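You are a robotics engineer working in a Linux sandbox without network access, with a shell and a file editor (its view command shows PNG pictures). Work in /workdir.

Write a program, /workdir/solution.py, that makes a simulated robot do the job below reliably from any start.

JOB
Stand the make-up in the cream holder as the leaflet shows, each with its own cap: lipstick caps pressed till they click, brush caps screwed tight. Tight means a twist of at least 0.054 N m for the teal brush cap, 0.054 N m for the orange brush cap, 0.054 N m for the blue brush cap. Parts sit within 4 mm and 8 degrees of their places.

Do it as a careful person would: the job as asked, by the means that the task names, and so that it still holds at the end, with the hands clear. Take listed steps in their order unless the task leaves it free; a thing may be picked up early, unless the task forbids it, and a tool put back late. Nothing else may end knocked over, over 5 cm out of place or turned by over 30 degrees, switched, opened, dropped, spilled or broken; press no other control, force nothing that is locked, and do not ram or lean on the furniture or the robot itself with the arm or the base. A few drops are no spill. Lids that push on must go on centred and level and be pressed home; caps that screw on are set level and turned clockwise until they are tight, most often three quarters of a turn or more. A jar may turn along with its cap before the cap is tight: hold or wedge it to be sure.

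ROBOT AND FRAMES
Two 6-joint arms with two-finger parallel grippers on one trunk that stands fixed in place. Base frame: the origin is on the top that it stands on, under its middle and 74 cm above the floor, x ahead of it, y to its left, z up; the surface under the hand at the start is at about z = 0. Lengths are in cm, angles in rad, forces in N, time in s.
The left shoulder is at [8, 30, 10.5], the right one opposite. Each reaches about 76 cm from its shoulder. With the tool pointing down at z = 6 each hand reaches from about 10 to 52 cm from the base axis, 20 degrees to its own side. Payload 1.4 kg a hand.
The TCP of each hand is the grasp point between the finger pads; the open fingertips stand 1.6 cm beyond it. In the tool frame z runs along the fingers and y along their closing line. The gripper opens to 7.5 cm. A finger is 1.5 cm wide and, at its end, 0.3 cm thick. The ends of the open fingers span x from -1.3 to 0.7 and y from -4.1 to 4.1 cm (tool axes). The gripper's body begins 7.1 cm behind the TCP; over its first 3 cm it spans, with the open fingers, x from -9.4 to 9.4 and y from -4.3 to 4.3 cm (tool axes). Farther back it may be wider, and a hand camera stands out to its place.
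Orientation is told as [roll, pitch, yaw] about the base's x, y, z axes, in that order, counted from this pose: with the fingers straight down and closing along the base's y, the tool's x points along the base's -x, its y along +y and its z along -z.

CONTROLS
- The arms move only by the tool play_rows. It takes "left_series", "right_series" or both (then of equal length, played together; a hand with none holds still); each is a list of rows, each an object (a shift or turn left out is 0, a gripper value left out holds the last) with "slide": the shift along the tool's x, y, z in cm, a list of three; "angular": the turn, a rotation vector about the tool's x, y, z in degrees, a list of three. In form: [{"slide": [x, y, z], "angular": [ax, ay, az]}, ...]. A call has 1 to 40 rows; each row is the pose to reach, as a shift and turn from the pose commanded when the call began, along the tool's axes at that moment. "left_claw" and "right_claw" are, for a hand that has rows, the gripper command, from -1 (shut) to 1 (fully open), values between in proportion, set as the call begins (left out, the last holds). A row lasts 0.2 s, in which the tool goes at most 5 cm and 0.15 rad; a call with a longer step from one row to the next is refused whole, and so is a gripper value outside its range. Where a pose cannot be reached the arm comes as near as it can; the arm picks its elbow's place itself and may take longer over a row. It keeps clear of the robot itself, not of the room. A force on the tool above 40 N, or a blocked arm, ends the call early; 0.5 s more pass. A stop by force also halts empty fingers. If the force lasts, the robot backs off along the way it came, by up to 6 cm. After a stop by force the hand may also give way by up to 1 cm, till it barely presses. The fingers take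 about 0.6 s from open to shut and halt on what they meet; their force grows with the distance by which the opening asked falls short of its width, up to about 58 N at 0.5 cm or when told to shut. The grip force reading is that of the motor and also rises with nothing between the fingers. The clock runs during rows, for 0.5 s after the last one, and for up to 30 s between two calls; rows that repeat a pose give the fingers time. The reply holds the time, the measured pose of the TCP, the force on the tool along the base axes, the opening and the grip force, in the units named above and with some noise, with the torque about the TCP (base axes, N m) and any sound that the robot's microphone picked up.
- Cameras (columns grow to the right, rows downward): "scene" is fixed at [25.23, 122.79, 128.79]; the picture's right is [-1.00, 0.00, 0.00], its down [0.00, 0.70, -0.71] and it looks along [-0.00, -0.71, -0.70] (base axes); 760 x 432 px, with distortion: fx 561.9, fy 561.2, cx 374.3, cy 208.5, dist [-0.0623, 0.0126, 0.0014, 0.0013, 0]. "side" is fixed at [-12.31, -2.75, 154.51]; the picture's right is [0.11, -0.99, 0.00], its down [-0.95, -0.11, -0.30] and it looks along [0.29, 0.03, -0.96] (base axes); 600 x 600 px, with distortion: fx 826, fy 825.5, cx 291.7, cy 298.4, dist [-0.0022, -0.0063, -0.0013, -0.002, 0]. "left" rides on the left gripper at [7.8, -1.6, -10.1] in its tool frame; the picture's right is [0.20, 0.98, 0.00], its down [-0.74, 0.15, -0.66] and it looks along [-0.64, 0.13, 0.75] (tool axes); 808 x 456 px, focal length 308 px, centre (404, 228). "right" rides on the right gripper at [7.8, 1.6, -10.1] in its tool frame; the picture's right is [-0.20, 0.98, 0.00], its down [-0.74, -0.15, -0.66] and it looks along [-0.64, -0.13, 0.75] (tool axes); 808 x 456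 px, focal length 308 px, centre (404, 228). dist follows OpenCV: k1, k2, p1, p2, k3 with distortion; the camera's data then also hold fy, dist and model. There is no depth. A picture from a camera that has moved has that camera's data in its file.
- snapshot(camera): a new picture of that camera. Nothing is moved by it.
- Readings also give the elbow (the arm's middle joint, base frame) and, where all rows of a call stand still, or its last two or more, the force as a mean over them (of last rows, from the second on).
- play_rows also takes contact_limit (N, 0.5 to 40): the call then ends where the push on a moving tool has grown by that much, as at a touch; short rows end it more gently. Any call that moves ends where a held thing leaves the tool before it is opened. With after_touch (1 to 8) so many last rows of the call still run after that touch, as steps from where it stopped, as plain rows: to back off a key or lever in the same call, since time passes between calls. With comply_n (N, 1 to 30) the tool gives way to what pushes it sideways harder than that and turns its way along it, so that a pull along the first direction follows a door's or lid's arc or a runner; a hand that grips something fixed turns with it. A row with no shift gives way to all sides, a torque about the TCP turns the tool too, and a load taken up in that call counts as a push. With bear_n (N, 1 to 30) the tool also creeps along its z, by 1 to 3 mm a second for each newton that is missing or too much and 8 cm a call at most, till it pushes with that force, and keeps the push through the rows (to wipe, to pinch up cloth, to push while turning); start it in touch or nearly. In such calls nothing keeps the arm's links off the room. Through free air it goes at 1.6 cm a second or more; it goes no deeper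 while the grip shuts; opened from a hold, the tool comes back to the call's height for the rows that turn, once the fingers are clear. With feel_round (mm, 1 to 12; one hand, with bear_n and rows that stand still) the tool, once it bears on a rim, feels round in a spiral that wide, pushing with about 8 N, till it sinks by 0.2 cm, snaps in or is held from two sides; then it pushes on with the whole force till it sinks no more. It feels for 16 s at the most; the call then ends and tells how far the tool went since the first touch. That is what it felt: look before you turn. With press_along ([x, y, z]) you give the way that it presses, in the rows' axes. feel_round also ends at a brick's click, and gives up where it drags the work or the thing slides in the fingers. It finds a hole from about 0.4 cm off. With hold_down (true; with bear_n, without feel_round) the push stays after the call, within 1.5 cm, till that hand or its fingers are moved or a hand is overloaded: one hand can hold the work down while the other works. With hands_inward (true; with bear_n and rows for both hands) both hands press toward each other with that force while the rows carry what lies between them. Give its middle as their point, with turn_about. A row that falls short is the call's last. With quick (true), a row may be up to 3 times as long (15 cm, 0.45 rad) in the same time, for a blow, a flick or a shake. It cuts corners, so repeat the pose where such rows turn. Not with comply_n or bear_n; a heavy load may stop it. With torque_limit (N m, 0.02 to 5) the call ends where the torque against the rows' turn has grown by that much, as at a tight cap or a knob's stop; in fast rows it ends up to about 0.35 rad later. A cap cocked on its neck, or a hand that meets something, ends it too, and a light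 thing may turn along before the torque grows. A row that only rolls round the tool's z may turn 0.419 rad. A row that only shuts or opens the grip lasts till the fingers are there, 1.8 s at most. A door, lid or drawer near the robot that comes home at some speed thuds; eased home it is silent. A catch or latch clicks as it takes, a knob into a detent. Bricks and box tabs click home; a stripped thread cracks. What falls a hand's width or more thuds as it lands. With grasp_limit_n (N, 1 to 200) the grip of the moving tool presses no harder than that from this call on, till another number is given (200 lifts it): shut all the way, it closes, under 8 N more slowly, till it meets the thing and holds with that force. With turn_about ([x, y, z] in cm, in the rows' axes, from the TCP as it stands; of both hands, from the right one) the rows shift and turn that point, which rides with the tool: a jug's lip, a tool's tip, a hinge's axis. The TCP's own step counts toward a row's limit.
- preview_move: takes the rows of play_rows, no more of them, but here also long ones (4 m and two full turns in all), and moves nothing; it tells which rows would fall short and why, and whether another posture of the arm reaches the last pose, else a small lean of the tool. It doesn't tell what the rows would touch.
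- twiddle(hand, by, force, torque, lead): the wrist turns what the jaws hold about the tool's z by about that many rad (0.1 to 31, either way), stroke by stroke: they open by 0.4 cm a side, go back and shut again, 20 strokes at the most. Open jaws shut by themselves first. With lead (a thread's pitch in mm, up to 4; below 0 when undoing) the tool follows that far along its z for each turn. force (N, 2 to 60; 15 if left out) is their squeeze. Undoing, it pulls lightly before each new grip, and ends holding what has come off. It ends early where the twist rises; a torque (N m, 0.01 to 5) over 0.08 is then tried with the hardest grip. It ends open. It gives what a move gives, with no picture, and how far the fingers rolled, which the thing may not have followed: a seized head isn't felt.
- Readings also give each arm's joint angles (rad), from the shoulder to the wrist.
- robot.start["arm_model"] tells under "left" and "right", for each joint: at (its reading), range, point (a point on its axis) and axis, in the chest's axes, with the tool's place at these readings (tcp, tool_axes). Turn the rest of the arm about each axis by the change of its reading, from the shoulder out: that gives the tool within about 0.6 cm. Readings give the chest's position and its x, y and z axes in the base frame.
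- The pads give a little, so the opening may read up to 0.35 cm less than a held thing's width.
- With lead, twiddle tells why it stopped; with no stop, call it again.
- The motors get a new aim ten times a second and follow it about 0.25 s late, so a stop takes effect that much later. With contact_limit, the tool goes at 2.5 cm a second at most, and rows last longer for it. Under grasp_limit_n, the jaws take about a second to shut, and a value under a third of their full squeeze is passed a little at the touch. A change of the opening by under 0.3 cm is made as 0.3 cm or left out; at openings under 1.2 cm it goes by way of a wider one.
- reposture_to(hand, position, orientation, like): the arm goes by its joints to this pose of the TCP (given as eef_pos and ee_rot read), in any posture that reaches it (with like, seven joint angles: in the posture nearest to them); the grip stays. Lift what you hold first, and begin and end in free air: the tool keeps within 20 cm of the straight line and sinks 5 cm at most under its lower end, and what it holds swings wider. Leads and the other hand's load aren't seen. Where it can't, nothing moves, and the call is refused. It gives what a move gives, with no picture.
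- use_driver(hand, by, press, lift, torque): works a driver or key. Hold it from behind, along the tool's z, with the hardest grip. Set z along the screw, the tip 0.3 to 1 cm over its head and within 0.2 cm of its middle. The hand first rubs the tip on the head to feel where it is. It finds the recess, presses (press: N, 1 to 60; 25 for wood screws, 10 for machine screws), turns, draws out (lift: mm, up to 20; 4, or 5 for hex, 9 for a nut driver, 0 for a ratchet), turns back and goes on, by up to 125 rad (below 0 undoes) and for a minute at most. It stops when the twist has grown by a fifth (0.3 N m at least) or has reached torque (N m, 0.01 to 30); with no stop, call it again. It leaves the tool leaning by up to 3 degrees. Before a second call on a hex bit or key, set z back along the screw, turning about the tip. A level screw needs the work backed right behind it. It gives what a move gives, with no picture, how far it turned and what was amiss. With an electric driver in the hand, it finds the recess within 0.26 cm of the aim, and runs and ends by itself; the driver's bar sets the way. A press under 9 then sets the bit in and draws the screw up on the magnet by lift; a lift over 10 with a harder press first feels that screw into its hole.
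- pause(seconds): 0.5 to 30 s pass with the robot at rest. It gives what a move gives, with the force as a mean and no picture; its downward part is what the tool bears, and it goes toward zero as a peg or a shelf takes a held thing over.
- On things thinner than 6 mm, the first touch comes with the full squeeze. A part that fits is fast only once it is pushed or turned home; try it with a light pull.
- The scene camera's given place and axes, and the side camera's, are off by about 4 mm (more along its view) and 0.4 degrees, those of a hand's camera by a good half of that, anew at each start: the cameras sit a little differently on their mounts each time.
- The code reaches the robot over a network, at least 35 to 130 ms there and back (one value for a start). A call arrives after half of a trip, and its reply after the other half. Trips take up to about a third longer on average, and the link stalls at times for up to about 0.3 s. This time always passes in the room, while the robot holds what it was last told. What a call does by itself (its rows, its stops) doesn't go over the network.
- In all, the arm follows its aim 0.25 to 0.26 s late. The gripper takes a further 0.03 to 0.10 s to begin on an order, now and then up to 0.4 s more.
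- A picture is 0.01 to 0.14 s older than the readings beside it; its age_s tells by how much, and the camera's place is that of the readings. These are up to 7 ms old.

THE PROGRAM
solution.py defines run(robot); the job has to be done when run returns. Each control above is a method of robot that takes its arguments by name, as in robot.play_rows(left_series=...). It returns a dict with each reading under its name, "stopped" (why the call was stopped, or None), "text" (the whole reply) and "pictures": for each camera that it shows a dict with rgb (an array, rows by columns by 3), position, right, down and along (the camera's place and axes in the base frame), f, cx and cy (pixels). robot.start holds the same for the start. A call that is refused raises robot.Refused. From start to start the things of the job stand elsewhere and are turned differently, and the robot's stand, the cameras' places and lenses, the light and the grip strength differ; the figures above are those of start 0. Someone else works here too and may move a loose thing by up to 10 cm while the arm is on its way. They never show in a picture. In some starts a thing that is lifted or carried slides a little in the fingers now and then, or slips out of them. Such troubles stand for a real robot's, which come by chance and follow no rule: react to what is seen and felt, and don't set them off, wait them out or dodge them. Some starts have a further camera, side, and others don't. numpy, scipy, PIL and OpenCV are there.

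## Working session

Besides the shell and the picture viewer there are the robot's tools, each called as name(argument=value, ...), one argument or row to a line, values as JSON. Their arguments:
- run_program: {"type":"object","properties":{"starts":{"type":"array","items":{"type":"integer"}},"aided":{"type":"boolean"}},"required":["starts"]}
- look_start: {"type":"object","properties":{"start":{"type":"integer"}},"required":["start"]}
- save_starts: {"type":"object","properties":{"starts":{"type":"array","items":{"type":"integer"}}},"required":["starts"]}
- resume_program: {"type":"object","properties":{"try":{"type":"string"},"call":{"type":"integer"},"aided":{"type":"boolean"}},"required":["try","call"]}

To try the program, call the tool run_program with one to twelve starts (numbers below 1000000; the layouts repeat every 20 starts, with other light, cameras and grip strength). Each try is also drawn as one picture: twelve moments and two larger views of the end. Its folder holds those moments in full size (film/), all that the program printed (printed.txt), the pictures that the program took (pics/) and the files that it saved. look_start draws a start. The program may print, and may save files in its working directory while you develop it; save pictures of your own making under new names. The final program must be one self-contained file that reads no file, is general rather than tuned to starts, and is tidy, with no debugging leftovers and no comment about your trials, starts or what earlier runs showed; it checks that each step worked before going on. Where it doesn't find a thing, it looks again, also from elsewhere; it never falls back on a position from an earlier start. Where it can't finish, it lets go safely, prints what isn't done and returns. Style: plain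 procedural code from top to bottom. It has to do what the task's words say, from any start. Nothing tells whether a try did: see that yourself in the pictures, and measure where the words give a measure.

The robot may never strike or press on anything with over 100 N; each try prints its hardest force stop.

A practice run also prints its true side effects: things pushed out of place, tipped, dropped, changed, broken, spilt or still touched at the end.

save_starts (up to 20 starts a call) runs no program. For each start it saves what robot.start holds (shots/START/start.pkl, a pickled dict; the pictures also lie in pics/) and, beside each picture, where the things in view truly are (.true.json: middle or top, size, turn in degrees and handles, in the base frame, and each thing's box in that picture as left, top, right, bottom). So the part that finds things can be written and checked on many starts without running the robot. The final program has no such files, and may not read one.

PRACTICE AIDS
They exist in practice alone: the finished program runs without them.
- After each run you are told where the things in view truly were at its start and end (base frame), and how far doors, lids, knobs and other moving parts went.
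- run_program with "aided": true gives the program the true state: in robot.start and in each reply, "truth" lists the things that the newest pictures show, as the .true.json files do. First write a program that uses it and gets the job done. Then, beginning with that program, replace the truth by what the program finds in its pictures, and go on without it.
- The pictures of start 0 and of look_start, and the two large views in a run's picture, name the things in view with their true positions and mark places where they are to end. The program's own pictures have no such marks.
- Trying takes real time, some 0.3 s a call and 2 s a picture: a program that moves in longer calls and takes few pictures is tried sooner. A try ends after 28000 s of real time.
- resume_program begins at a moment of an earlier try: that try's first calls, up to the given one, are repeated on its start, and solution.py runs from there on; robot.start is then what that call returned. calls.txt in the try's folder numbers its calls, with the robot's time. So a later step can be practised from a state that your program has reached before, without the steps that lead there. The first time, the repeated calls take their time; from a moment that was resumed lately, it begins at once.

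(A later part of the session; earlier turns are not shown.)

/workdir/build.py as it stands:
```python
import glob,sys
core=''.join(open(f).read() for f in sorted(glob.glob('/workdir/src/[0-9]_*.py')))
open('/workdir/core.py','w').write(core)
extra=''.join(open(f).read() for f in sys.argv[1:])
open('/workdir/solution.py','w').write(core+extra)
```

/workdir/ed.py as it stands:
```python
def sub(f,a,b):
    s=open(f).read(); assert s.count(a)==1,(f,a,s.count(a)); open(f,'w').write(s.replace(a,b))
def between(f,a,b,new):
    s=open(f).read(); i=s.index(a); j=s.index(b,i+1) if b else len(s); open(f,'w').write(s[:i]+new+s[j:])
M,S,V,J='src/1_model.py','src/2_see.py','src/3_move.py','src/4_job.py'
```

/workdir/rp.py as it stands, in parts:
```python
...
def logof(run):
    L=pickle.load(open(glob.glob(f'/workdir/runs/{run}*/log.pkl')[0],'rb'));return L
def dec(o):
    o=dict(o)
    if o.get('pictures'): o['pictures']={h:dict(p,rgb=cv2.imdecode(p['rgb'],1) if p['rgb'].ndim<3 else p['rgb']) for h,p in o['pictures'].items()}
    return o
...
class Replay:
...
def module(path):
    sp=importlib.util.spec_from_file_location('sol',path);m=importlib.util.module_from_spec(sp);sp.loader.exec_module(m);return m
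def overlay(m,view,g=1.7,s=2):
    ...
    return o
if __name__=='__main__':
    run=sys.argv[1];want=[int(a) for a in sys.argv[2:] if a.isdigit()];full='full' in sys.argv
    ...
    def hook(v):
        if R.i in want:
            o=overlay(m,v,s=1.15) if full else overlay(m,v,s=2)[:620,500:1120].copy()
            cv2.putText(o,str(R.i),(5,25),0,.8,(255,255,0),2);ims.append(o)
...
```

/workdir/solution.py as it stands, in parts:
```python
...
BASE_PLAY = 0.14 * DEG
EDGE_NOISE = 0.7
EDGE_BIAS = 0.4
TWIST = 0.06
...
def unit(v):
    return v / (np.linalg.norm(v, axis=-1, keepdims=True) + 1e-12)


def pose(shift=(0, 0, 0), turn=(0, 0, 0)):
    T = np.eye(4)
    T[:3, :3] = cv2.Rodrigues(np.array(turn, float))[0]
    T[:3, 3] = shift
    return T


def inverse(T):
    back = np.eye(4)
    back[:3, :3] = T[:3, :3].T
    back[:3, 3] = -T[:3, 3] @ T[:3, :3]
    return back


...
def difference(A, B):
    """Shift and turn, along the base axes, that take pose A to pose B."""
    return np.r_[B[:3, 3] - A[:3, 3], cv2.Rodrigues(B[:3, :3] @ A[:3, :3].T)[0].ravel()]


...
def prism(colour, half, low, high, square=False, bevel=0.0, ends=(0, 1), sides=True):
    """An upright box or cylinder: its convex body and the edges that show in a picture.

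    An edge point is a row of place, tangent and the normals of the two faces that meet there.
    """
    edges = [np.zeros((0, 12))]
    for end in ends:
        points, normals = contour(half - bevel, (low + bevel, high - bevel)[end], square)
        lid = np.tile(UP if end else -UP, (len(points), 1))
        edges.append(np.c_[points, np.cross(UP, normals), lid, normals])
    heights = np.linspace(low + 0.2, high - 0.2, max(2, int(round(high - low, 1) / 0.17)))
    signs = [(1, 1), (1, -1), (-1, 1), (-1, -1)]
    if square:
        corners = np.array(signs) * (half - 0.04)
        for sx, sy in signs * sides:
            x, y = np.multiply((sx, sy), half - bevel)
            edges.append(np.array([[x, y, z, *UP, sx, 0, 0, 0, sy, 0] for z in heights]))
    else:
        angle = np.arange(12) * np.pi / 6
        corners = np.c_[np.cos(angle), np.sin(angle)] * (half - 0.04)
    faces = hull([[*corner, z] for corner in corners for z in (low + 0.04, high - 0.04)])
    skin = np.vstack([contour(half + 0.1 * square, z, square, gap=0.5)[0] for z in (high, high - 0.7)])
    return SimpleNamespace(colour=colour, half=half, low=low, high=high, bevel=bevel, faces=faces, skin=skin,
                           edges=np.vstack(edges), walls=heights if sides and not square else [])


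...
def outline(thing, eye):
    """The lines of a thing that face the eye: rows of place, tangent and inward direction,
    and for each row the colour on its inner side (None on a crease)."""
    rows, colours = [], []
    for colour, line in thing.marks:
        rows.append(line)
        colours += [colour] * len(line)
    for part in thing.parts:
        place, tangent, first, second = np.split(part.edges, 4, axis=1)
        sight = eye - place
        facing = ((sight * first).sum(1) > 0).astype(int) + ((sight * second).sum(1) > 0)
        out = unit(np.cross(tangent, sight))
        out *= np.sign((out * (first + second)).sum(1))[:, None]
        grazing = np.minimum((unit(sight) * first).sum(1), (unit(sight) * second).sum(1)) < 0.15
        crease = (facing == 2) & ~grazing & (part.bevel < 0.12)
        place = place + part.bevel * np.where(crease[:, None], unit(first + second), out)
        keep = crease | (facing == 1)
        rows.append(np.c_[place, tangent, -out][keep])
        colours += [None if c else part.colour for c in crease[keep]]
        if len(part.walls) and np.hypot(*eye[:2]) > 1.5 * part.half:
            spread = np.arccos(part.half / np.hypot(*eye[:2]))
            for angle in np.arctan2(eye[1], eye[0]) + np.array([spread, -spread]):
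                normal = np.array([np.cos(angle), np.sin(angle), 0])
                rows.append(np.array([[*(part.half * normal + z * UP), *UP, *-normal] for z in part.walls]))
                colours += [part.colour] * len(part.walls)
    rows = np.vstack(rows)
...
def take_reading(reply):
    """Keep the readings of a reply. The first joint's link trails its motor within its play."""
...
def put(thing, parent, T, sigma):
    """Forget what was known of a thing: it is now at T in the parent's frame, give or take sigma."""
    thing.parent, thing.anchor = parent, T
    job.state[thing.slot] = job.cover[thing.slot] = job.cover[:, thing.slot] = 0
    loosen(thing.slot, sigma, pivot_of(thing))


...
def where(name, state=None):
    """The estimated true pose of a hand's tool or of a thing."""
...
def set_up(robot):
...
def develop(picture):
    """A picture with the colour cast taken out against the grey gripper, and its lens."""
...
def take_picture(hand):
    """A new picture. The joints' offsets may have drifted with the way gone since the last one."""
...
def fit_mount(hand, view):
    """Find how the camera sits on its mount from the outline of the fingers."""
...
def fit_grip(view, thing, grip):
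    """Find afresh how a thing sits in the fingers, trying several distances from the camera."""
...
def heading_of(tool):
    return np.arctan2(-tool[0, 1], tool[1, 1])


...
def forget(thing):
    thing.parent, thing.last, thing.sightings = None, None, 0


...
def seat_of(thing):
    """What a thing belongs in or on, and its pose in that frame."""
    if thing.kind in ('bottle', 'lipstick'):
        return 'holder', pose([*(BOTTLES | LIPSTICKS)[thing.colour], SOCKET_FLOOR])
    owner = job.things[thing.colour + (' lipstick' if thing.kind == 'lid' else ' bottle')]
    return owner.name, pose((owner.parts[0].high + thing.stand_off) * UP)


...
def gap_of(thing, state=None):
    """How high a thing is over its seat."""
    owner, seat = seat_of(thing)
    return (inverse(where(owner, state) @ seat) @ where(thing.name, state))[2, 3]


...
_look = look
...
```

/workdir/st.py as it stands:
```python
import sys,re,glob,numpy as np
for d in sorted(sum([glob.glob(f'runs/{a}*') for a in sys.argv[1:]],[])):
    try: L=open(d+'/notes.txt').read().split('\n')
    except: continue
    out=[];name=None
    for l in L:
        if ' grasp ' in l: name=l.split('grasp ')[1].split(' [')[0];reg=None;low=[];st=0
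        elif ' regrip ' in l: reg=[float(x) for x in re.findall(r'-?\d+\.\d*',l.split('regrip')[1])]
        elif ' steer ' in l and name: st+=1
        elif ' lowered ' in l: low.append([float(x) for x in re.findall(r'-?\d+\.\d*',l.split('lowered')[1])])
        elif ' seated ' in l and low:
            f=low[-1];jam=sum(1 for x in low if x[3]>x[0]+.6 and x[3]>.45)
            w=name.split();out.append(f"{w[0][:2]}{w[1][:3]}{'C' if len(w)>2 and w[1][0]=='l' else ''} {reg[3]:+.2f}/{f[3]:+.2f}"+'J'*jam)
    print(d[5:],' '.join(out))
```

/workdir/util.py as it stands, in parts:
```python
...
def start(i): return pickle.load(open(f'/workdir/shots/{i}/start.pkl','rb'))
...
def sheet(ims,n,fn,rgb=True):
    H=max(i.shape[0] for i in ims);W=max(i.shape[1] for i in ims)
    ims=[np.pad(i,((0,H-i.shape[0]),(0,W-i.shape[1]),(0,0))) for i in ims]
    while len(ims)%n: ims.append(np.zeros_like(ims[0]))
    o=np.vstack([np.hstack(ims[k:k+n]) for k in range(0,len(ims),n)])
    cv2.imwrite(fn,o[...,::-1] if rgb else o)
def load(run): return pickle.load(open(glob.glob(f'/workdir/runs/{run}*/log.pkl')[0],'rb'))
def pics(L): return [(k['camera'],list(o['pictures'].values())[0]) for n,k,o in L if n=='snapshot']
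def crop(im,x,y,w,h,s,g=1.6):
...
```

View /workdir/v/a.png

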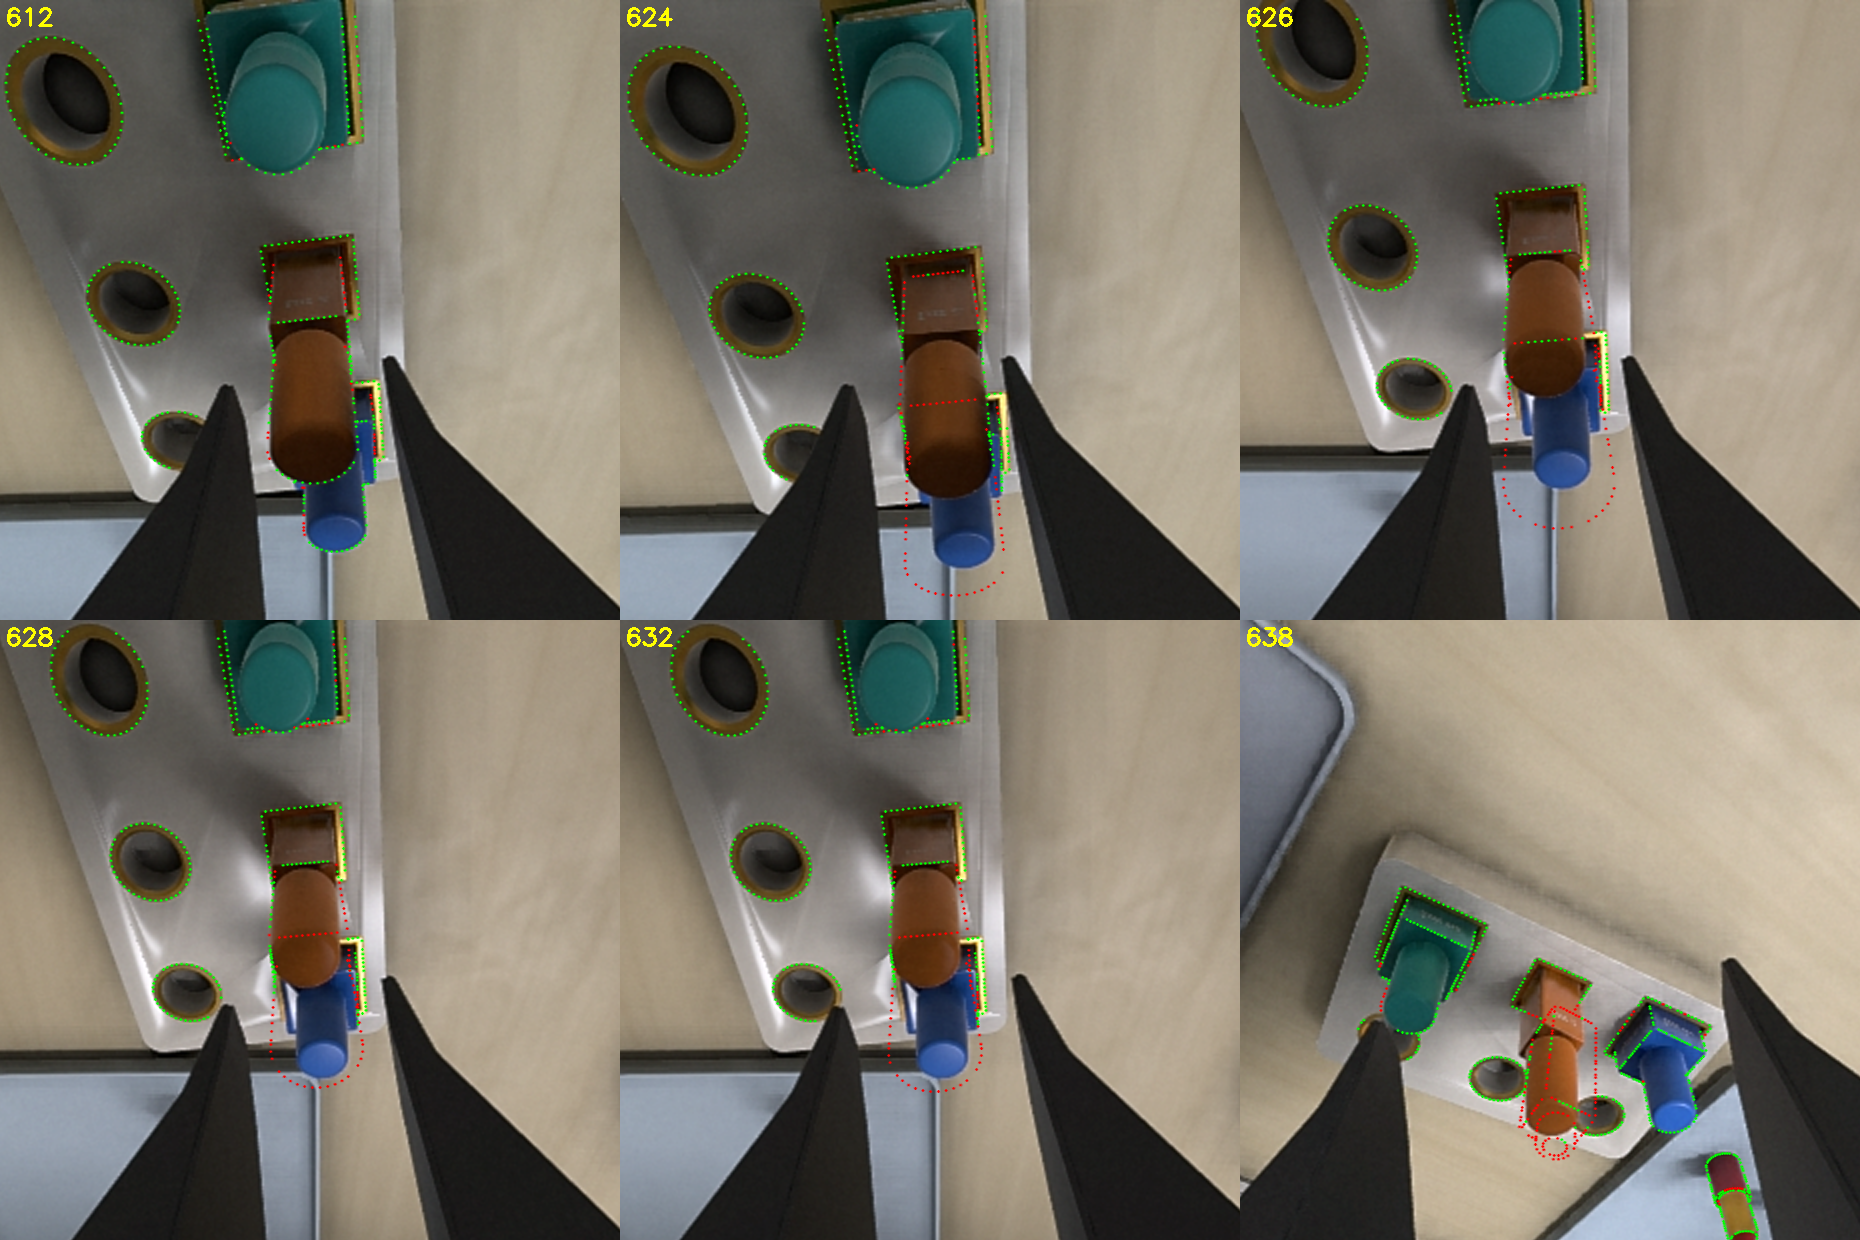

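```bash
cd /workdir && sed -n 56,100p runs/018_start8/notes.txt | cut -c1-170; cat t21.py
```

```text
[73] grasp orange bottle [ 0.4  2.9 12. ]
[75]    look l [-0.19 -0.1   0.19] [-0.2  0.1 -0.5] orbot:0.65
[77]    look l [-0.02 -0.04  0.01] [-0.  -0.  -0.2] orbot:0.65
[77] steer [ 0.1   0.18 -0.04] 0.4
[79]    look l [ 0.05 -0.06  0.06] [-0.2 -0.2 -0. ] orbot:0.74
[79] steer [ 0.1   0.14 -0.47] 5.7
[81]    look l [ 0.08 -0.13 -0.01] [-0.2 -0.1  0.2] orbot:0.65 pulip:0.51
[81] steer [-0.04 -0.12  0.24] 5.8
[83]    look l [ 0.02 -0.01 -0.  ] [-0.  -0.   0.1] orbot:0.56 pulip:0.53
[83] steer [-0.1  -0.06 -0.12] 0.8
[84] grip F[0.4, 0.3, 2.0] M[0.0, 0.05, -0.04] w1.85 g16.6
[85] regrip 0.6633663366336634 [ 0.17 -0.04 -0.09]
[87]    look l [0.01 0.03 0.04] [ 0.  -0.   0.2] orbot:0.73 pilip:0.85 pulip:0.54
[89]    look l [ 0.24  0.26 -0.26] [ 0.7 -0.   0.2] hohol:0.95 tebru:0.98 blbot:1.00 orbot:0.67
[91]    look l [-0.06 -0.01 -0.03] [ 0.  -0.  -0.1] hohol:0.93 blbot:1.00 orbot:0.71
[91] steer [-0.06 -0.13  0.41] 1.1
[93]    look l [-0.01 -0.02  0.02] [-0.1  0.  -0. ] hohol:0.92 blbot:1.00 orbot:0.77
[93] steer [ 0.11  0.21 -0.4 ] 0.6
[95]    look l [ 0.02  0.01 -0.01] [ 0. -0.  0.] hohol:0.93 blbot:0.99 orbot:0.76
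[95] steer [-0.   -0.01  0.11] 0.2
[97]    look l [ 0.03 -0.01  0.05] [-0. -0.  0.] hohol:0.92 blbot:1.00 orbot:0.68
[97] lowered 0.99 [-0.01 -0.02  1.44] lean 0.3 F[-1.2, 2.7, 1.5] M[0.02, -0.04, 0.03] w1.85 g16.6
[99]    look l [0.03 0.02 0.06] [-0. -0.  0.] hohol:0.92 blbot:0.99 orbot:0.74
[99] lowered -0.16 [-0.09 -0.03  1.45] lean 1.3 F[-0.2, -0.5, 7.1] M[0.17, 0.08, -0.01] w1.85 g16.3
[99] touch [ 0.1  -0.03 -0.23]
[101]    look l [-0.    0.03 -0.1 ] [0.1 0.1 0. ] hohol:0.92 blbot:1.00 orbot:0.74
[101] steer [ 0.01 -0.11 -0.38] 0.6
[103]    look l [ 0.02 -0.02  0.  ] [-0.1 -0.   0. ] hohol:0.93 blbot:1.00 orbot:0.73
[103] steer [ 0.04 -0.12  0.29] 0.3
[105]    look l [ 0.15  0.06 -0.01] [ 0.  -0.1  0.2] hohol:0.93 blbot:1.00 orbot:0.72
[105] steer [-0.16 -0.04  0.05] 0.3
[107]    look l [-0.15 -0.05  0.  ] [-0.   0.  -0.2] hohol:0.92 blbot:1.00 orbot:0.73
[107] steer [0.04 0.03 0.07] 0.1
[109]    look l [-0.04 -0.02  0.04] [-0.1  0.  -0.1] hohol:0.92 blbot:1.00 orbot:0.67
[109] lowered 1.03 [-0.09  0.05  1.44] lean 0.1 F[-0.6, -1.7, 3.9] M[0.1, 0.07, 0.02] w1.85 g16.8
[109] touch [ 0.1  -0.03 -0.24]
[111]    look l [ 0.03  0.02 -0.  ] [ 0. -0.  0.] hohol:0.93 blbot:1.00 orbot:0.74
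[111] steer [ 0.04  0.02 -0.27] 0.4
[113]    look l [ 0.02 -0.01 -0.01] [-0. -0.  0.] hohol:0.92 blbot:1.00 orbot:0.64
[113] lowered 1.37 [-0.16  0.09  1.43] lean 0.3 F[0.9, -1.6, 1.9] M[0.03, 0.02, 0.0] w1.85 g16.0
[115]    look l [-0.05 -0.01  0.07] [-0.  0. -0.] hohol:0.91 blbot:0.99 orbot:0.62
[115] lowered 0.04 [-0.19  0.08  1.42] lean 1.0 F[0.7, 0.2, 8.5] M[0.1, 0.1, 0.03] w1.85 g16.5
[115] touch [ 0.11 -0.03 -0.27]
[117]    look l [ 0.01 -0.   -0.05] [ 0.  0. -0.] hohol:0.93 blbot:1.00 orbot:0.72
[117] steer [ 0.16 -0.27 -0.22] 0.2
import sys,glob,numpy as np,cv2
from rp import *
run,call=sys.argv[1],int(sys.argv[2])
m=module('solution.py' if 'new' in sys.argv else glob.glob(f'runs/{run}*/solution.py')[0]);R=Replay(logof(run),call)
orig=m.fit_grip
def fg(view,thing,grip):
    if R.i!=call: return orig(view,thing,grip)
    before=m.remember();ims=[]
    sight=m.unit(m.apply(grip,thing.pinch*m.UP)-m.mount(view.hand)[:3,3])*[1,0,1]
    print('opening',m.job.arms[view.hand].opening,'grip',grip[:3,3],'mount',m.job.state[m.job.arms[view.hand].mount_slot])
    for depth in (-1,-.75,-.5,-.25,0,.25):
        m.recall(before)
        m.put(thing,view.hand,m.pose(depth*sight)@grip,[0.25,0.06,0.25,m.DEG,1.5*m.DEG,m.DEG])
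        r=m.fit_thing(view,thing,m.screens(view.hand))
        d=m.difference(grip,m.inverse(m.where(view.hand))@m.where(thing.name))
        print(depth,np.round(r,2),d[:3].round(2),(d[3:]/m.DEG).round(1))
        ims.append(overlay(m,view,s=4,g=2)[440:1100,1440:1800].copy())
    sheet(ims,6,'v/a.png');raise Done
m.fit_grip=fg
try:m.run(R)
except Done:pass
```

```bash
cd /workdir && cat > t24.py <<'E'
"""Zoomed raw crops of the held gloss over several runs: python t24.py KIND run..."""
import sys,glob,re,numpy as np,cv2
from rp import *
ims=[]
name=sys.argv[1]
for run in sys.argv[2:]:
    N=open(glob.glob(f'runs/{run}/notes.txt')[0]).read().split('\n')
    i=[k for k,l in enumerate(N) if ' grasp '+name+' [' in l][0]
    call=int(re.match(r'\[(\d+)',[l for l in N[i:] if ' lowered ' in l][0]).group(1))
    L=logof(run+'/')  if False else pickle.load(open(f'runs/{run}/log.pkl','rb'))
    call-=2
    o=dec(L[call][2]);p=list(o['pictures'].values())[0]
    im=p['rgb'].astype(np.float32);im*=110/np.median(im)
    c=cv2.resize(np.clip(im[120:290,340:460],0,255).astype('uint8'),None,fx=4,fy=4,interpolation=cv2.INTER_CUBIC)
    cv2.putText(c,run+' '+str(call),(5,25),0,.7,(255,255,0),2);ims.append(c)
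sheet(ims,4,'v/a.png')
E
python t24.py "orange bottle" 018_start8 017_start3 018_start11 018_start12 018_start13 018_start14 018_start15 018_start16; python st.py 016 017 018
```

```text
016_start1 tebot -0.30/-0.07 blbot -0.29/-0.16 orbot +0.11/+0.00 tebru -0.22/-0.04 blbru -0.18/+0.05 orbru +0.01/-0.08 relip +0.11/-0.19 pilip +0.18/-0.12 pulip +0.29/-0.08 relipC +0.13/-0.13 pilipC -0.15/-0.12 pulipC -0.11/-0.17
016_start2 tebot -0.43/+0.24JJ blbot -0.18/-0.07 orbot +0.22/-0.32 tebru -0.27/+0.08J blbru -0.05/+0.03 orbru -0.13/+0.04 relip +0.07/+0.06 pilip -0.12/-0.00 pulip +0.03/-0.03 relipC -0.13/-0.18 pilipC -0.06/-0.12 pulipC -0.09/-0.09
016_start3 tebot -0.46/+0.08J blbot -0.35/-0.07 tebru -0.10/+0.04 blbru -0.14/-0.01 relip -0.12/+0.02 pilip +0.16/+0.03 pulip +0.41/-0.06 relipC +0.12/-0.22 pilipC -0.14/-0.14 pulipC +0.04/-0.17
016_start7 tebot +0.17/-0.21J blbot -0.18/-0.23 orbot +0.14/-0.19 tebru -0.29/-0.00 blbru -0.37/+0.34 orbru -0.05/+0.10 relip +0.07/-0.08 pilip +0.24/-0.09 pulip -0.10/+0.06 relipC +0.14/-0.24 pilipC -0.08/-0.16 pulipC -0.01/-0.20
017_start10 tebot -0.11/-0.16 blbot -0.10/-0.09 orbot +0.11/-0.06 tebru -0.17/-0.00 blbru -0.34/+0.11 orbru -0.05/+0.27 relip +0.09/-0.21 pilip +0.06/+0.01 pulip +0.22/-0.19 relipC -0.03/-0.15 pilipC -0.04/-0.13 pulipC -0.17/-0.19
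017_start11 tebot -0.10/-0.19 blbot +0.20/-0.05 orbot +0.18/-0.31J tebru -0.04/-0.04 blbru -0.00/+0.01 orbru -0.10/+0.09 relip +0.06/-0.07 pilip -0.25/+0.14 pulip +0.29/-0.11 relipC +0.01/-0.13 pilipC -0.02/-0.04 pulipC +0.07/-0.13
017_start3 tebot -0.30/+0.22J blbot -0.28/-0.08 orbot +0.22/-0.38J tebru -0.12/+0.07 blbru -0.27/+0.00 orbru -0.18/+0.03 relip -0.00/+0.00 pilip +0.43/-0.13 pulip +0.01/-0.13 relipC -0.01/-0.21 pilipC -0.04/-0.19 pulipC +0.03/-0.10
017_start4 tebot -0.25/-0.16 blbot +0.12/-0.19 orbot +0.02/-0.06 tebru -0.12/-0.03 blbru -0.09/+0.02 orbru -0.11/-0.04 relip -0.14/-0.10 pilip +0.35/-0.07 pulip +0.02/+0.09 relipC -0.16/-0.17 pilipC -0.09/-0.14 pulipC -0.17/-0.15
017_start5 tebot -0.17/-0.10 blbot -0.07/-0.06 orbot -0.14/-0.14 tebru -0.35/-0.02 blbru -0.27/-0.02 orbru -0.22/+0.06 relip +0.00/-0.12 pilip -0.02/+0.10 pulip +0.25/-0.13 relipC -0.00/-0.20 pilipC -0.04/-0.18 pulipC -0.13/-0.52
017_start6 tebot -0.09/-0.06 blbot -0.02/-0.09 orbot +0.23/-0.25 tebru -0.10/+0.00 blbru +0.02/-0.02 orbru -0.23/+0.21 relip +0.14/-0.14 pilip +0.11/+0.01 pulip +0.26/-0.10 relipC -0.12/-0.17 pilipC -0.05/-0.17 pulipC +0.09/-0.11
017_start8 
017_start9 tebot -0.25/-0.06 blbot -0.22/-0.13 orbot -0.14/-0.13 tebru +0.07/-0.12 blbru -0.29/+0.05 orbru -0.23/-0.24J relip -0.01/-0.13 pilip +0.26/-0.01 pulip +0.19/-0.13 relipC +0.13/-0.30 pilipC -0.10/-0.12 pulipC -0.14/-0.12
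018_start11 tebot -0.18/+0.14 blbot +0.28/-0.26 orbot +0.15/-0.07J tebru -0.20/-0.02 blbru -0.09/+0.09 orbru -0.21/+0.17 relip +0.09/-0.12 pilip +0.13/+0.16J pulip +0.15/+0.03 relipC -0.02/-0.15 pilipC -0.13/-0.13 pulipC -0.08/-0.11
018_start12 tebot +0.11/-0.32 blbot -0.37/+0.29J orbot +0.33/-0.16J tebru -0.05/+0.02 blbru +0.02/+0.02 orbru -0.10/+0.04 relip +0.07/-0.24 pilip +0.23/+0.04 pulip -0.06/+0.09 relipC +0.06/-0.14 pilipC -0.10/-0.12 pulipC -0.12/-0.16
018_start13 tebot -0.08/-0.23 blbot -0.32/-0.11 orbot +0.25/+0.04JJ tebru -0.08/-0.07 blbru -0.21/-0.05 orbru -0.33/-0.08JJJJJJJJJJJ relip -0.05/-0.16 pilip +0.09/-0.02 pulip +0.20/-0.15 relipC +0.04/-0.15 pilipC +0.02/-0.11 pulipC -0.00/-0.16
018_start14 tebot -0.01/-0.27 blbot -0.08/-0.11 orbot +0.23/+0.42 tebru -0.23/-0.02 blbru -0.11/+0.13 orbru -0.31/+0.09 relip +0.07/-0.17 pilip +0.34/-0.06 pulip +0.25/-0.08 relipC +0.00/-0.14 pilipC -0.02/-0.15 pulipC -0.07/-0.13
018_start15 tebot -0.14/-0.17 blbot -0.31/-0.08 orbot +0.02/-0.18 tebru -0.20/+0.04 blbru -0.24/+0.05 orbru +0.03/+0.28 relip -0.07/-0.07 pilip +0.21/-0.01 pulip -0.16/+0.21 relipC +0.03/-0.19 pilipC +0.03/-0.13 pulipC -0.20/-0.05
018_start16 tebot -0.33/-0.09 blbot -0.20/-0.03 orbot +0.31/-0.08 tebru -0.29/+0.07 blbru -0.24/+0.02 orbru -0.19/+0.03 relip +0.09/-0.08 pilip +0.08/+0.01 pulip +0.02/-0.05 relipC +0.08/-0.24 pilipC -0.11/-0.20 pulipC -0.03/-0.08
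018_start17 tebot +0.19/-0.38 blbot -0.18/-0.07JJJ orbot -0.06/-0.18 tebru +0.20/-0.13 blbru -0.28/+0.07 orbru -0.22/+0.14 relip +0.19/-0.32 pilip +0.08/+0.05 pulip +0.22/-0.14 relipC +0.08/-0.19 pilipC -0.02/-0.12 pulipC -0.27/-0.13
018_start18 tebot +0.10/-0.25 blbot +0.12/-0.10 orbot +0.32/-0.37J tebru -0.12/-0.04 blbru -0.17/+0.02 orbru -0.25/+0.08 relip -0.13/-0.04 pilip +0.24/-0.05 pulip +0.05/+0.01 relipC -0.19/-0.16 pilipC -0.05/-0.20 pulipC -0.11/-0.17
018_start8 tebot +0.14/+0.09 blbot -0.13/-0.05 orbot -0.09/+0.40JJJJJJJJJJJJ tebru -0.22/+0.10 blbru -0.14/-0.02 orbru -0.12/-0.10 relip -0.11/-0.03 pilip -0.17/+0.19 pulip +0.03/-0.03 relipC -0.07/-0.16 pilipC -0.12/-0.17 pulipC -0.14/-0.18
```

View /workdir/v/a.png

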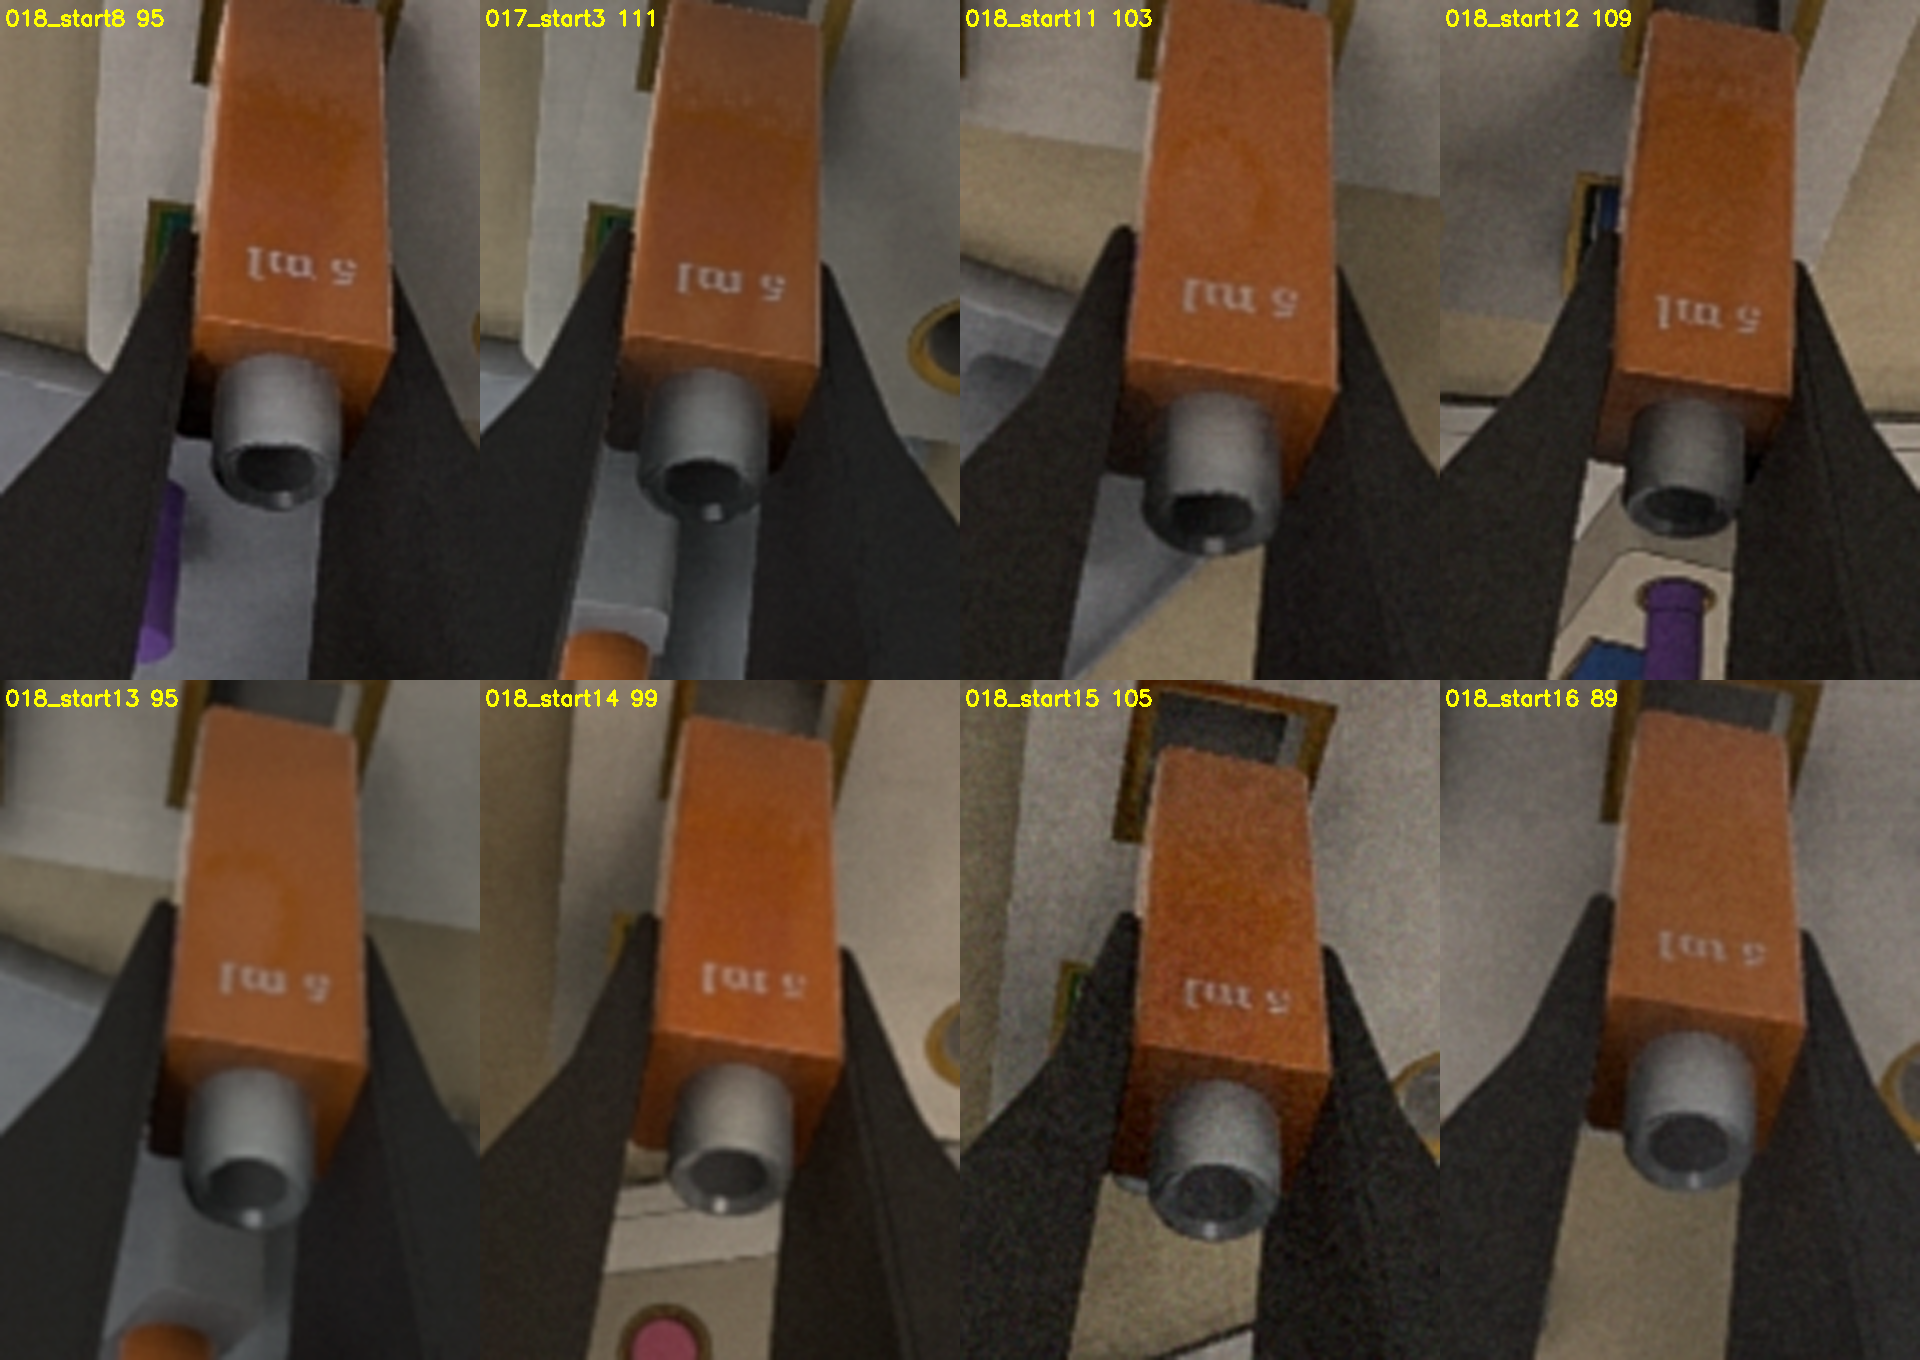

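```bash
cd /workdir && cat > pas.py <<'E'
"""Passive replay of logs through the perception of a given solution: python pas.py FILE UPTO run-prefixes"""
import sys,glob,re,pickle,numpy as np,cv2
from rp import dec,module,overlay
from util import sheet
class Stub:
    Refused=ValueError
    def __init__(s,L): s.L=L;s.start=L[0][2];s.i=0;s.log=[]
    def snapshot(s,camera): return dec(s.L[s.i][2])
def passive(path,run,upto=99,hook=None):
    m=module(path);L=pickle.load(open(run+'/log.pkl','rb'));R=Stub(L);job=m.job
    ev={}
    for l in open(run+'/notes.txt').read().split('\n'):
        g=re.match(r'\[(\d+)\] +(.*)',l)
        if g: ev.setdefault(int(g.group(1)),[]).append(g.group(2))
    m.set_up(R)
    for h in m.HANDS: m.fit_mount(h,m.develop(R.start['pictures'][h]))
    thing=None;first=None;out=[];n=0;lows=[];ms=[];T=None
    for i in range(1,len(L)):
        R.i=i;E=ev.get(i,[]);has=lambda w:[e for e in E if e.startswith(w)]
        if L[i][0]!='snapshot':
            if has('grip '): T=m.inverse(m.where(thing.hand))@m.where(thing.name) if thing.parent else None
            m.take_reading(L[i][2])
        else:
            hand=L[i][1]['camera']
            if has('regrip'):
                if T is None: break
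                grip=m.pose(T[:3,3]*[1,0,1],np.arctan2(T[0,2],T[2,2])*m.Y_AXIS)
                v=m.take_picture(hand);m.fit_grip(v,thing,grip);lows=[];ms=[]
                reg=m.difference(grip,m.inverse(m.where(hand))@m.where(thing.name))
            elif thing is None:
                H=job.things['holder']
                if first!=hand: m.forget(H);first=hand
                own=[t for t in job.things.values() if t.hand==hand and t is not H] if H.sightings>1 else []
                v=m._look(hand,own or [H])
                if not own and not H.match: m.forget(H)
                for t in own:
                    if t.match==0 and t.sightings<2: m.forget(t)
            else:
                if has('seated') and thing.parent in m.HANDS:
                    m.put(thing,*m.seat_of(thing),[0.05,0.05,0.3,1.5*m.DEG,1.5*m.DEG,2*m.DEG])
                v=m._look(hand,[thing])
                if thing.parent==hand: ms.append(thing.match or 0)
                if has('lowered') and thing.parent==hand:
                    o,s=m.seat_of(thing);d=m.where(thing.name)[:3,3]-(m.where(o)@s)[:3,3]
                    hd=m.heading_of(m.where(hand));d=m.pose(turn=-hd*m.UP)[:3,:3]@d
                    G=m.inverse(m.where(hand))@m.where(thing.name)
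                    lows.append(np.r_[d,G[1,3],np.arctan2(G[1,0],-G[0,0])/m.DEG])
                if has('seated') and lows:
                    out.append((run,thing.name,reg[2],np.mean(ms),np.array(lows),m.gap_of(thing),thing.match));lows=[];n+=1
                    if thing.kind!='brush': thing.done=True
                    if n>=upto: break
                if has('screwed'): thing.done=True
            if hook: hook(m,i,v)
        for e in has('grasp '): thing=job.things[e[6:].split(' [')[0]]
    return out
def job(a):
    try: return passive(*a)
    except Exception as e:
        import traceback;print(a,traceback.format_exc()[-400:]);return []
if __name__=='__main__':
    import multiprocessing as mp
    cv2.setNumThreads(1)
    runs=[r for r in sorted(sum([glob.glob(f'runs/{a}*') for a in sys.argv[3:]],[]))]
    with mp.Pool(2,maxtasksperchild=1) as p: O=sum(p.map(job,[(sys.argv[1],r,int(sys.argv[2])) for r in runs],1),[])
    pickle.dump(O,open('pas.pkl','wb'))
    np.set_printoptions(precision=2,suppress=True,linewidth=200)
    for name in dict.fromkeys(o[1] for o in O):
        S=[o for o in O if o[1]==name];F=np.array([o[4][-1] for o in S])
        print(f'{name:20s} n{len(S)} match {np.mean([o[3] for o in S]):.2f} reg {np.mean([o[2] for o in S]):+.2f}~{np.std([o[2] for o in S]):.2f} final',F.mean(0),'sd',F.std(0),'maxgap',F[:,2].min().round(2),F[:,2].max().round(2))
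E
cp solution.py old18.py; export OMP_NUM_THREADS=1 OPENBLAS_NUM_THREADS=1; time python pas.py old18.py 3 018 017_start3 017_start4 017_start5 017_start6 017_start9 017_start10
```

```text
The teal bottle has been moved.
The pink lipstick cap has been moved.
The blue bottle has been moved.
teal bottle          n15 match 0.71 reg -0.09~0.16 final [ 0.12  0.04 -0.12  0.04  0.17] sd [0.13 0.04 0.16 0.04 0.51] maxgap -0.38 0.22
blue bottle          n15 match 0.71 reg -0.12~0.18 final [ 0.13  0.05 -0.08  0.04  0.26] sd [0.1  0.03 0.11 0.05 0.49] maxgap -0.26 0.29
orange bottle        n15 match 0.72 reg +0.11~0.18 final [ 0.23  0.07 -0.06  0.07  1.39] sd [0.15 0.06 0.23 0.06 0.96] maxgap -0.38 0.42
real	3m9.568s
user	5m28.817s
sys	0m9.595s
```

```bash
cd /workdir && python - <<'E'
from ed import *
sub(M,"""        sight = eye - place
        facing = ((sight * first).sum(1) > 0).astype(int) + ((sight * second).sum(1) > 0)
        out = unit(np.cross(tangent, sight))
        out *= np.sign((out * (first + second)).sum(1))[:, None]
        grazing = np.minimum((unit(sight) * first).sum(1), (unit(sight) * second).sum(1)) < 0.15
        crease = (facing == 2) & ~grazing & (part.bevel < 0.12)
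        place = place + part.bevel * np.where(crease[:, None], unit(first + second), out)
        keep = crease | (facing == 1)
""","""        sight = unit(eye - place)
        slants = np.array([(sight * first).sum(1), (sight * second).sum(1)])
        out = unit(np.cross(tangent, sight))
        out *= np.sign((out * (first + second)).sum(1))[:, None]
        crease = (slants > GRAZING).all(0) & (part.bevel < 0.12)
        place = place + part.bevel * np.where(crease[:, None], unit(first + second), out)
        keep = crease | ((slants > GRAZING * part.square).sum(0) == 1)
""")
sub(M,"EDGE_NOISE = 0.7\n","GRAZING = 0.15\nEDGE_NOISE = 0.7\n")
sub(M,"bevel=bevel, faces=faces, skin=skin,\n                           edges=np.vstack(edges),","square=square, bevel=bevel, faces=faces,\n                           skin=skin, edges=np.vstack(edges),")
sub(M,"""    and for each row the colour on its inner side (None on a crease).\"\"\"""","""    and for each row the colour on its inner side (None on a crease).

    A flat face seen at a grazing angle mirrors its surroundings, so it counts as background.
    \"\"\"""")
E
python build.py dbg.py; export OMP_NUM_THREADS=1 OPENBLAS_NUM_THREADS=1; time python pas.py solution.py 3 018 017_start3 017_start4 017_start5 017_start6 017_start9 017_start10
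```

```text
The teal bottle has been moved.
The pink lipstick cap has been moved.
The blue bottle has been moved.
teal bottle          n15 match 0.71 reg -0.11~0.14 final [ 0.11  0.   -0.06 -0.   -0.39] sd [0.15 0.04 0.2  0.04 0.32] maxgap -0.3 0.45
blue bottle          n15 match 0.71 reg -0.10~0.19 final [ 0.11  0.01 -0.06 -0.   -0.35] sd [0.11 0.05 0.11 0.04 0.42] maxgap -0.23 0.29
orange bottle        n15 match 0.72 reg +0.05~0.14 final [0.13 0.02 0.03 0.02 0.25] sd [0.12 0.03 0.3  0.03 0.58] maxgap -0.29 0.83
real	2m57.164s
user	5m7.110s
sys	0m10.138s
```

```bash
cd /workdir && cat > pp.py <<'E'
import pickle,sys,numpy as np
np.set_printoptions(precision=2,suppress=True,linewidth=200)
for o in pickle.load(open('pas.pkl','rb')):
    if any(a in o[1] for a in sys.argv[1:]): print(o[0][5:],o[1][:10],f'reg{o[2]:+.2f} m{o[3]:.2f}',' '.join(str(x[:3]) for x in o[4][-5:]),f'after {o[5]:+.2f}')
E
python pp.py orange teal; grep -B4 "seated" runs/018_start8/notes.txt | sed -n 13,18p | cut -c1-200;  grep -B4 "seated" runs/018_start14/notes.txt | sed -n 13,18p | cut -c1-200
```

```text
017_start10 teal bottl reg-0.14 m0.77 [0.02 0.01 1.16] [ 0.05  0.04 -0.13] after -0.01
017_start10 orange bot reg-0.18 m0.71 [ 0.08 -0.11  1.46] [ 0.18 -0.02  0.15] after -0.02
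017_start3 teal bottl reg-0.29 m0.66 [ 0.06 -0.12  1.84] [ 0.07 -0.11  1.83] [-0.24 -0.02  1.26] [-0.2   0.01  0.22] after -0.03
017_start3 orange bot reg+0.16 m0.69 [-0.22 -0.18  1.63] [-0.2  -0.16  1.63] [-0.05 -0.05  1.55] [0.16 0.06 0.71] [ 0.21  0.06 -0.27] after -0.05
017_start4 teal bottl reg-0.18 m0.73 [0.24 0.   0.81] [ 0.27  0.03 -0.21] after -0.02
017_start4 orange bot reg-0.03 m0.67 [-0.01 -0.04  1.25] [0.17 0.04 0.06] [0.23 0.03 0.04] after -0.18
017_start5 teal bottl reg-0.27 m0.71 [ 0.05 -0.08  1.33] [ 0.04 -0.07 -0.06] after +0.05
017_start5 orange bot reg-0.19 m0.76 [0.07 0.02 1.25] [-0.   -0.03 -0.13] after -0.02
017_start6 teal bottl reg-0.18 m0.76 [ 0.01 -0.03  1.21] [ 0.05  0.01 -0.  ] after -0.00
017_start6 orange bot reg+0.12 m0.69 [ 0.3  -0.    1.51] [0.31 0.09 0.23] [ 0.3   0.08 -0.18] after -0.12
017_start9 teal bottl reg-0.12 m0.72 [ 0.03 -0.01  1.05] [ 0.16 -0.02 -0.11] after -0.02
017_start9 orange bot reg-0.12 m0.73 [-0.   -0.04  1.37] [0.03 0.02 0.  ] [ 0.06  0.   -0.13] after -0.09
018_start11 teal bottl reg-0.21 m0.68 [-0.07 -0.05  1.3 ] [-0.05 -0.03  0.14] [-0.14 -0.03  0.2 ] after +0.03
018_start11 orange bot reg+0.08 m0.70 [0.19 0.01 0.4 ] [0.16 0.   0.76] [0.2  0.01 0.38] [0.14 0.03 0.92] [0.23 0.03 0.13] after -0.09
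018_start12 teal bottl reg+0.14 m0.71 [ 0.07 -0.1   1.78] [0.29 0.08 0.37] [ 0.33  0.1  -0.19] after +0.03
018_start12 orange bot reg+0.17 m0.75 [-0.09 -0.07  1.55] [-0.04 -0.11  1.55] [0.21 0.   0.77] [ 0.29 -0.01  0.  ] after -0.03
018_start13 teal bottl reg-0.14 m0.67 [ 0.17 -0.    1.14] [ 0.31  0.01 -0.09] after +0.02
018_start13 orange bot reg+0.12 m0.70 [ 0.13 -0.06  1.66] [0.14 0.03 1.28] [0.2  0.03 0.48] [0.21 0.01 1.3 ] [0.26 0.05 0.14] after -0.05
018_start14 teal bottl reg-0.02 m0.69 [-0.03 -0.15  1.55] [0.21 0.02 0.33] [ 0.25  0.01 -0.25] after +0.01
018_start14 orange bot reg+0.10 m0.78 [ 0.02 -0.14  1.5 ] [0.16 0.04 0.53] after -0.02
018_start15 teal bottl reg-0.13 m0.70 [ 0.03 -0.02  0.97] [ 0.06 -0.05 -0.17] after -0.09
018_start15 orange bot reg-0.12 m0.71 [-0.05  0.02  1.2 ] [-0.03  0.03 -0.08] after -0.07
018_start16 teal bottl reg-0.29 m0.70 [0.07 0.01 1.12] [ 0.08  0.01 -0.09] after -0.05
018_start16 orange bot reg+0.27 m0.73 [ 0.03 -0.03  0.72] [ 0.    0.   -0.18] after -0.13
018_start17 teal bottl reg+0.15 m0.71 [0.13 0.03 1.23] [ 0.23 -0.01 -0.3 ] after +0.06
018_start17 orange bot reg+0.07 m0.75 [0.01 0.   1.06] [ 0.02 -0.05 -0.19] after -0.07
018_start18 teal bottl reg-0.03 m0.73 [ 0.07 -0.04  0.98] [ 0.13  0.04 -0.14] after +0.06
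018_start18 orange bot reg+0.26 m0.76 [-0.08  0.02  1.54] [-0.03  0.03  1.54] [ 0.18 -0.01  0.98] [ 0.11  0.01 -0.29] after -0.07
018_start8 teal bottl reg+0.08 m0.67 [-0.06 -0.15  1.75] [ 0.02 -0.03  0.66] [ 0.03 -0.04  0.45] after -0.02
018_start8 orange bot reg+0.04 m0.73 [1.2  0.43 1.89] [ 0.86 -0.01  1.85] [-0.29 -0.04  2.16] [-0.08  0.02  0.99] [-0.04  0.03  0.83] after -0.10
[347] lowered 0.14 [-0.32 -0.11  0.56] lean 0.6 F[0.6, -0.8, 1.9] M[0.03, 0.02, 0.04] w1.85 g16.4
[349]    look l [0.05 0.   0.04] [-0.1 -0.   0.1] hohol:0.97 tebru:1.00 blbot:0.67 orbot:0.58
[349] lowered -0.7 [-0.37 -0.11  0.4 ] lean 1.1 F[0.3, -0.6, 3.6] M[0.09, 0.05, 0.12] w1.85 g16.4
[352]    look l [ 0.03  0.05 -0.05] [0.1 0.  0. ] hohol:0.94 tebot:0.78 tebru:1.00 blbot:0.90 blbru:1.00 orbot:0.86 pulid:1.00
[352] seated 0.8641975308641975 [ 0.   -0.07 -0.09] lean 0.5
--
[101] lowered 1.34 [-0.09  0.06  1.38] lean 0.3 F[1.9, -1.1, -0.4] M[0.02, 0.03, 0.02] w1.85 g17.7
[103]    look l [0.09 0.08 0.04] [ 0.  -0.1  0.2] hohol:0.97 blbot:0.98 blbru:0.93 orbot:0.80 orbru:0.89
[103] lowered -0.22 [-0.23 -0.12  0.42] lean 1.0 F[1.1, -2.5, 1.1] M[0.03, 0.07, 0.1] w1.85 g17.3
[106]    look l [ 0.05  0.03 -0.01] [ 0.  -0.1 -0.1] hohol:0.88 tebot:0.93 tebru:0.85 blbot:0.99 blbru:0.97 orbot:0.90 orbru:0.88 pulid:1.00
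[106] seated 0.8977272727272727 [-0.   -0.01  0.03] lean 0.7
--
```

```bash
cd /workdir && cat > t25.py <<'E'
"""Zoomed overlays of a held thing at the hover picture: python t25.py 'orange bottle' run..."""
import sys,glob,re,numpy as np,cv2
from pas import *
name=sys.argv[1];ims=[]
class Stop(BaseException):pass
def one(run):
    run='runs/'+run
    N=open(run+'/notes.txt').read().split('\n')
    i=[k for k,l in enumerate(N) if ' grasp '+name+' [' in l][0]
    call=int(re.match(r'\[(\d+)',[l for l in N[i:] if ' lowered ' in l][0]).group(1))-2
    got=[]
    def hook(m,i,v):
        if i==call:
            o=overlay(m,v,s=5,g=2.2)[450:1550,1680:2330].copy();cv2.putText(o,run+' '+str(call),(5,25),0,.7,(255,255,0),2);got.append(o);raise Stop
    try: passive('solution.py',run,99,hook)
    except Stop: pass
    return got[0]
import multiprocessing as mp
with mp.Pool(2) as p: ims=p.map(one,sys.argv[2:],1)
sheet(ims,3,'v/a.png')
E
export OMP_NUM_THREADS=1 OPENBLAS_NUM_THREADS=1; python t25.py "teal bottle" 018_start12 018_start13 018_start11
```

```text
(no output)
```

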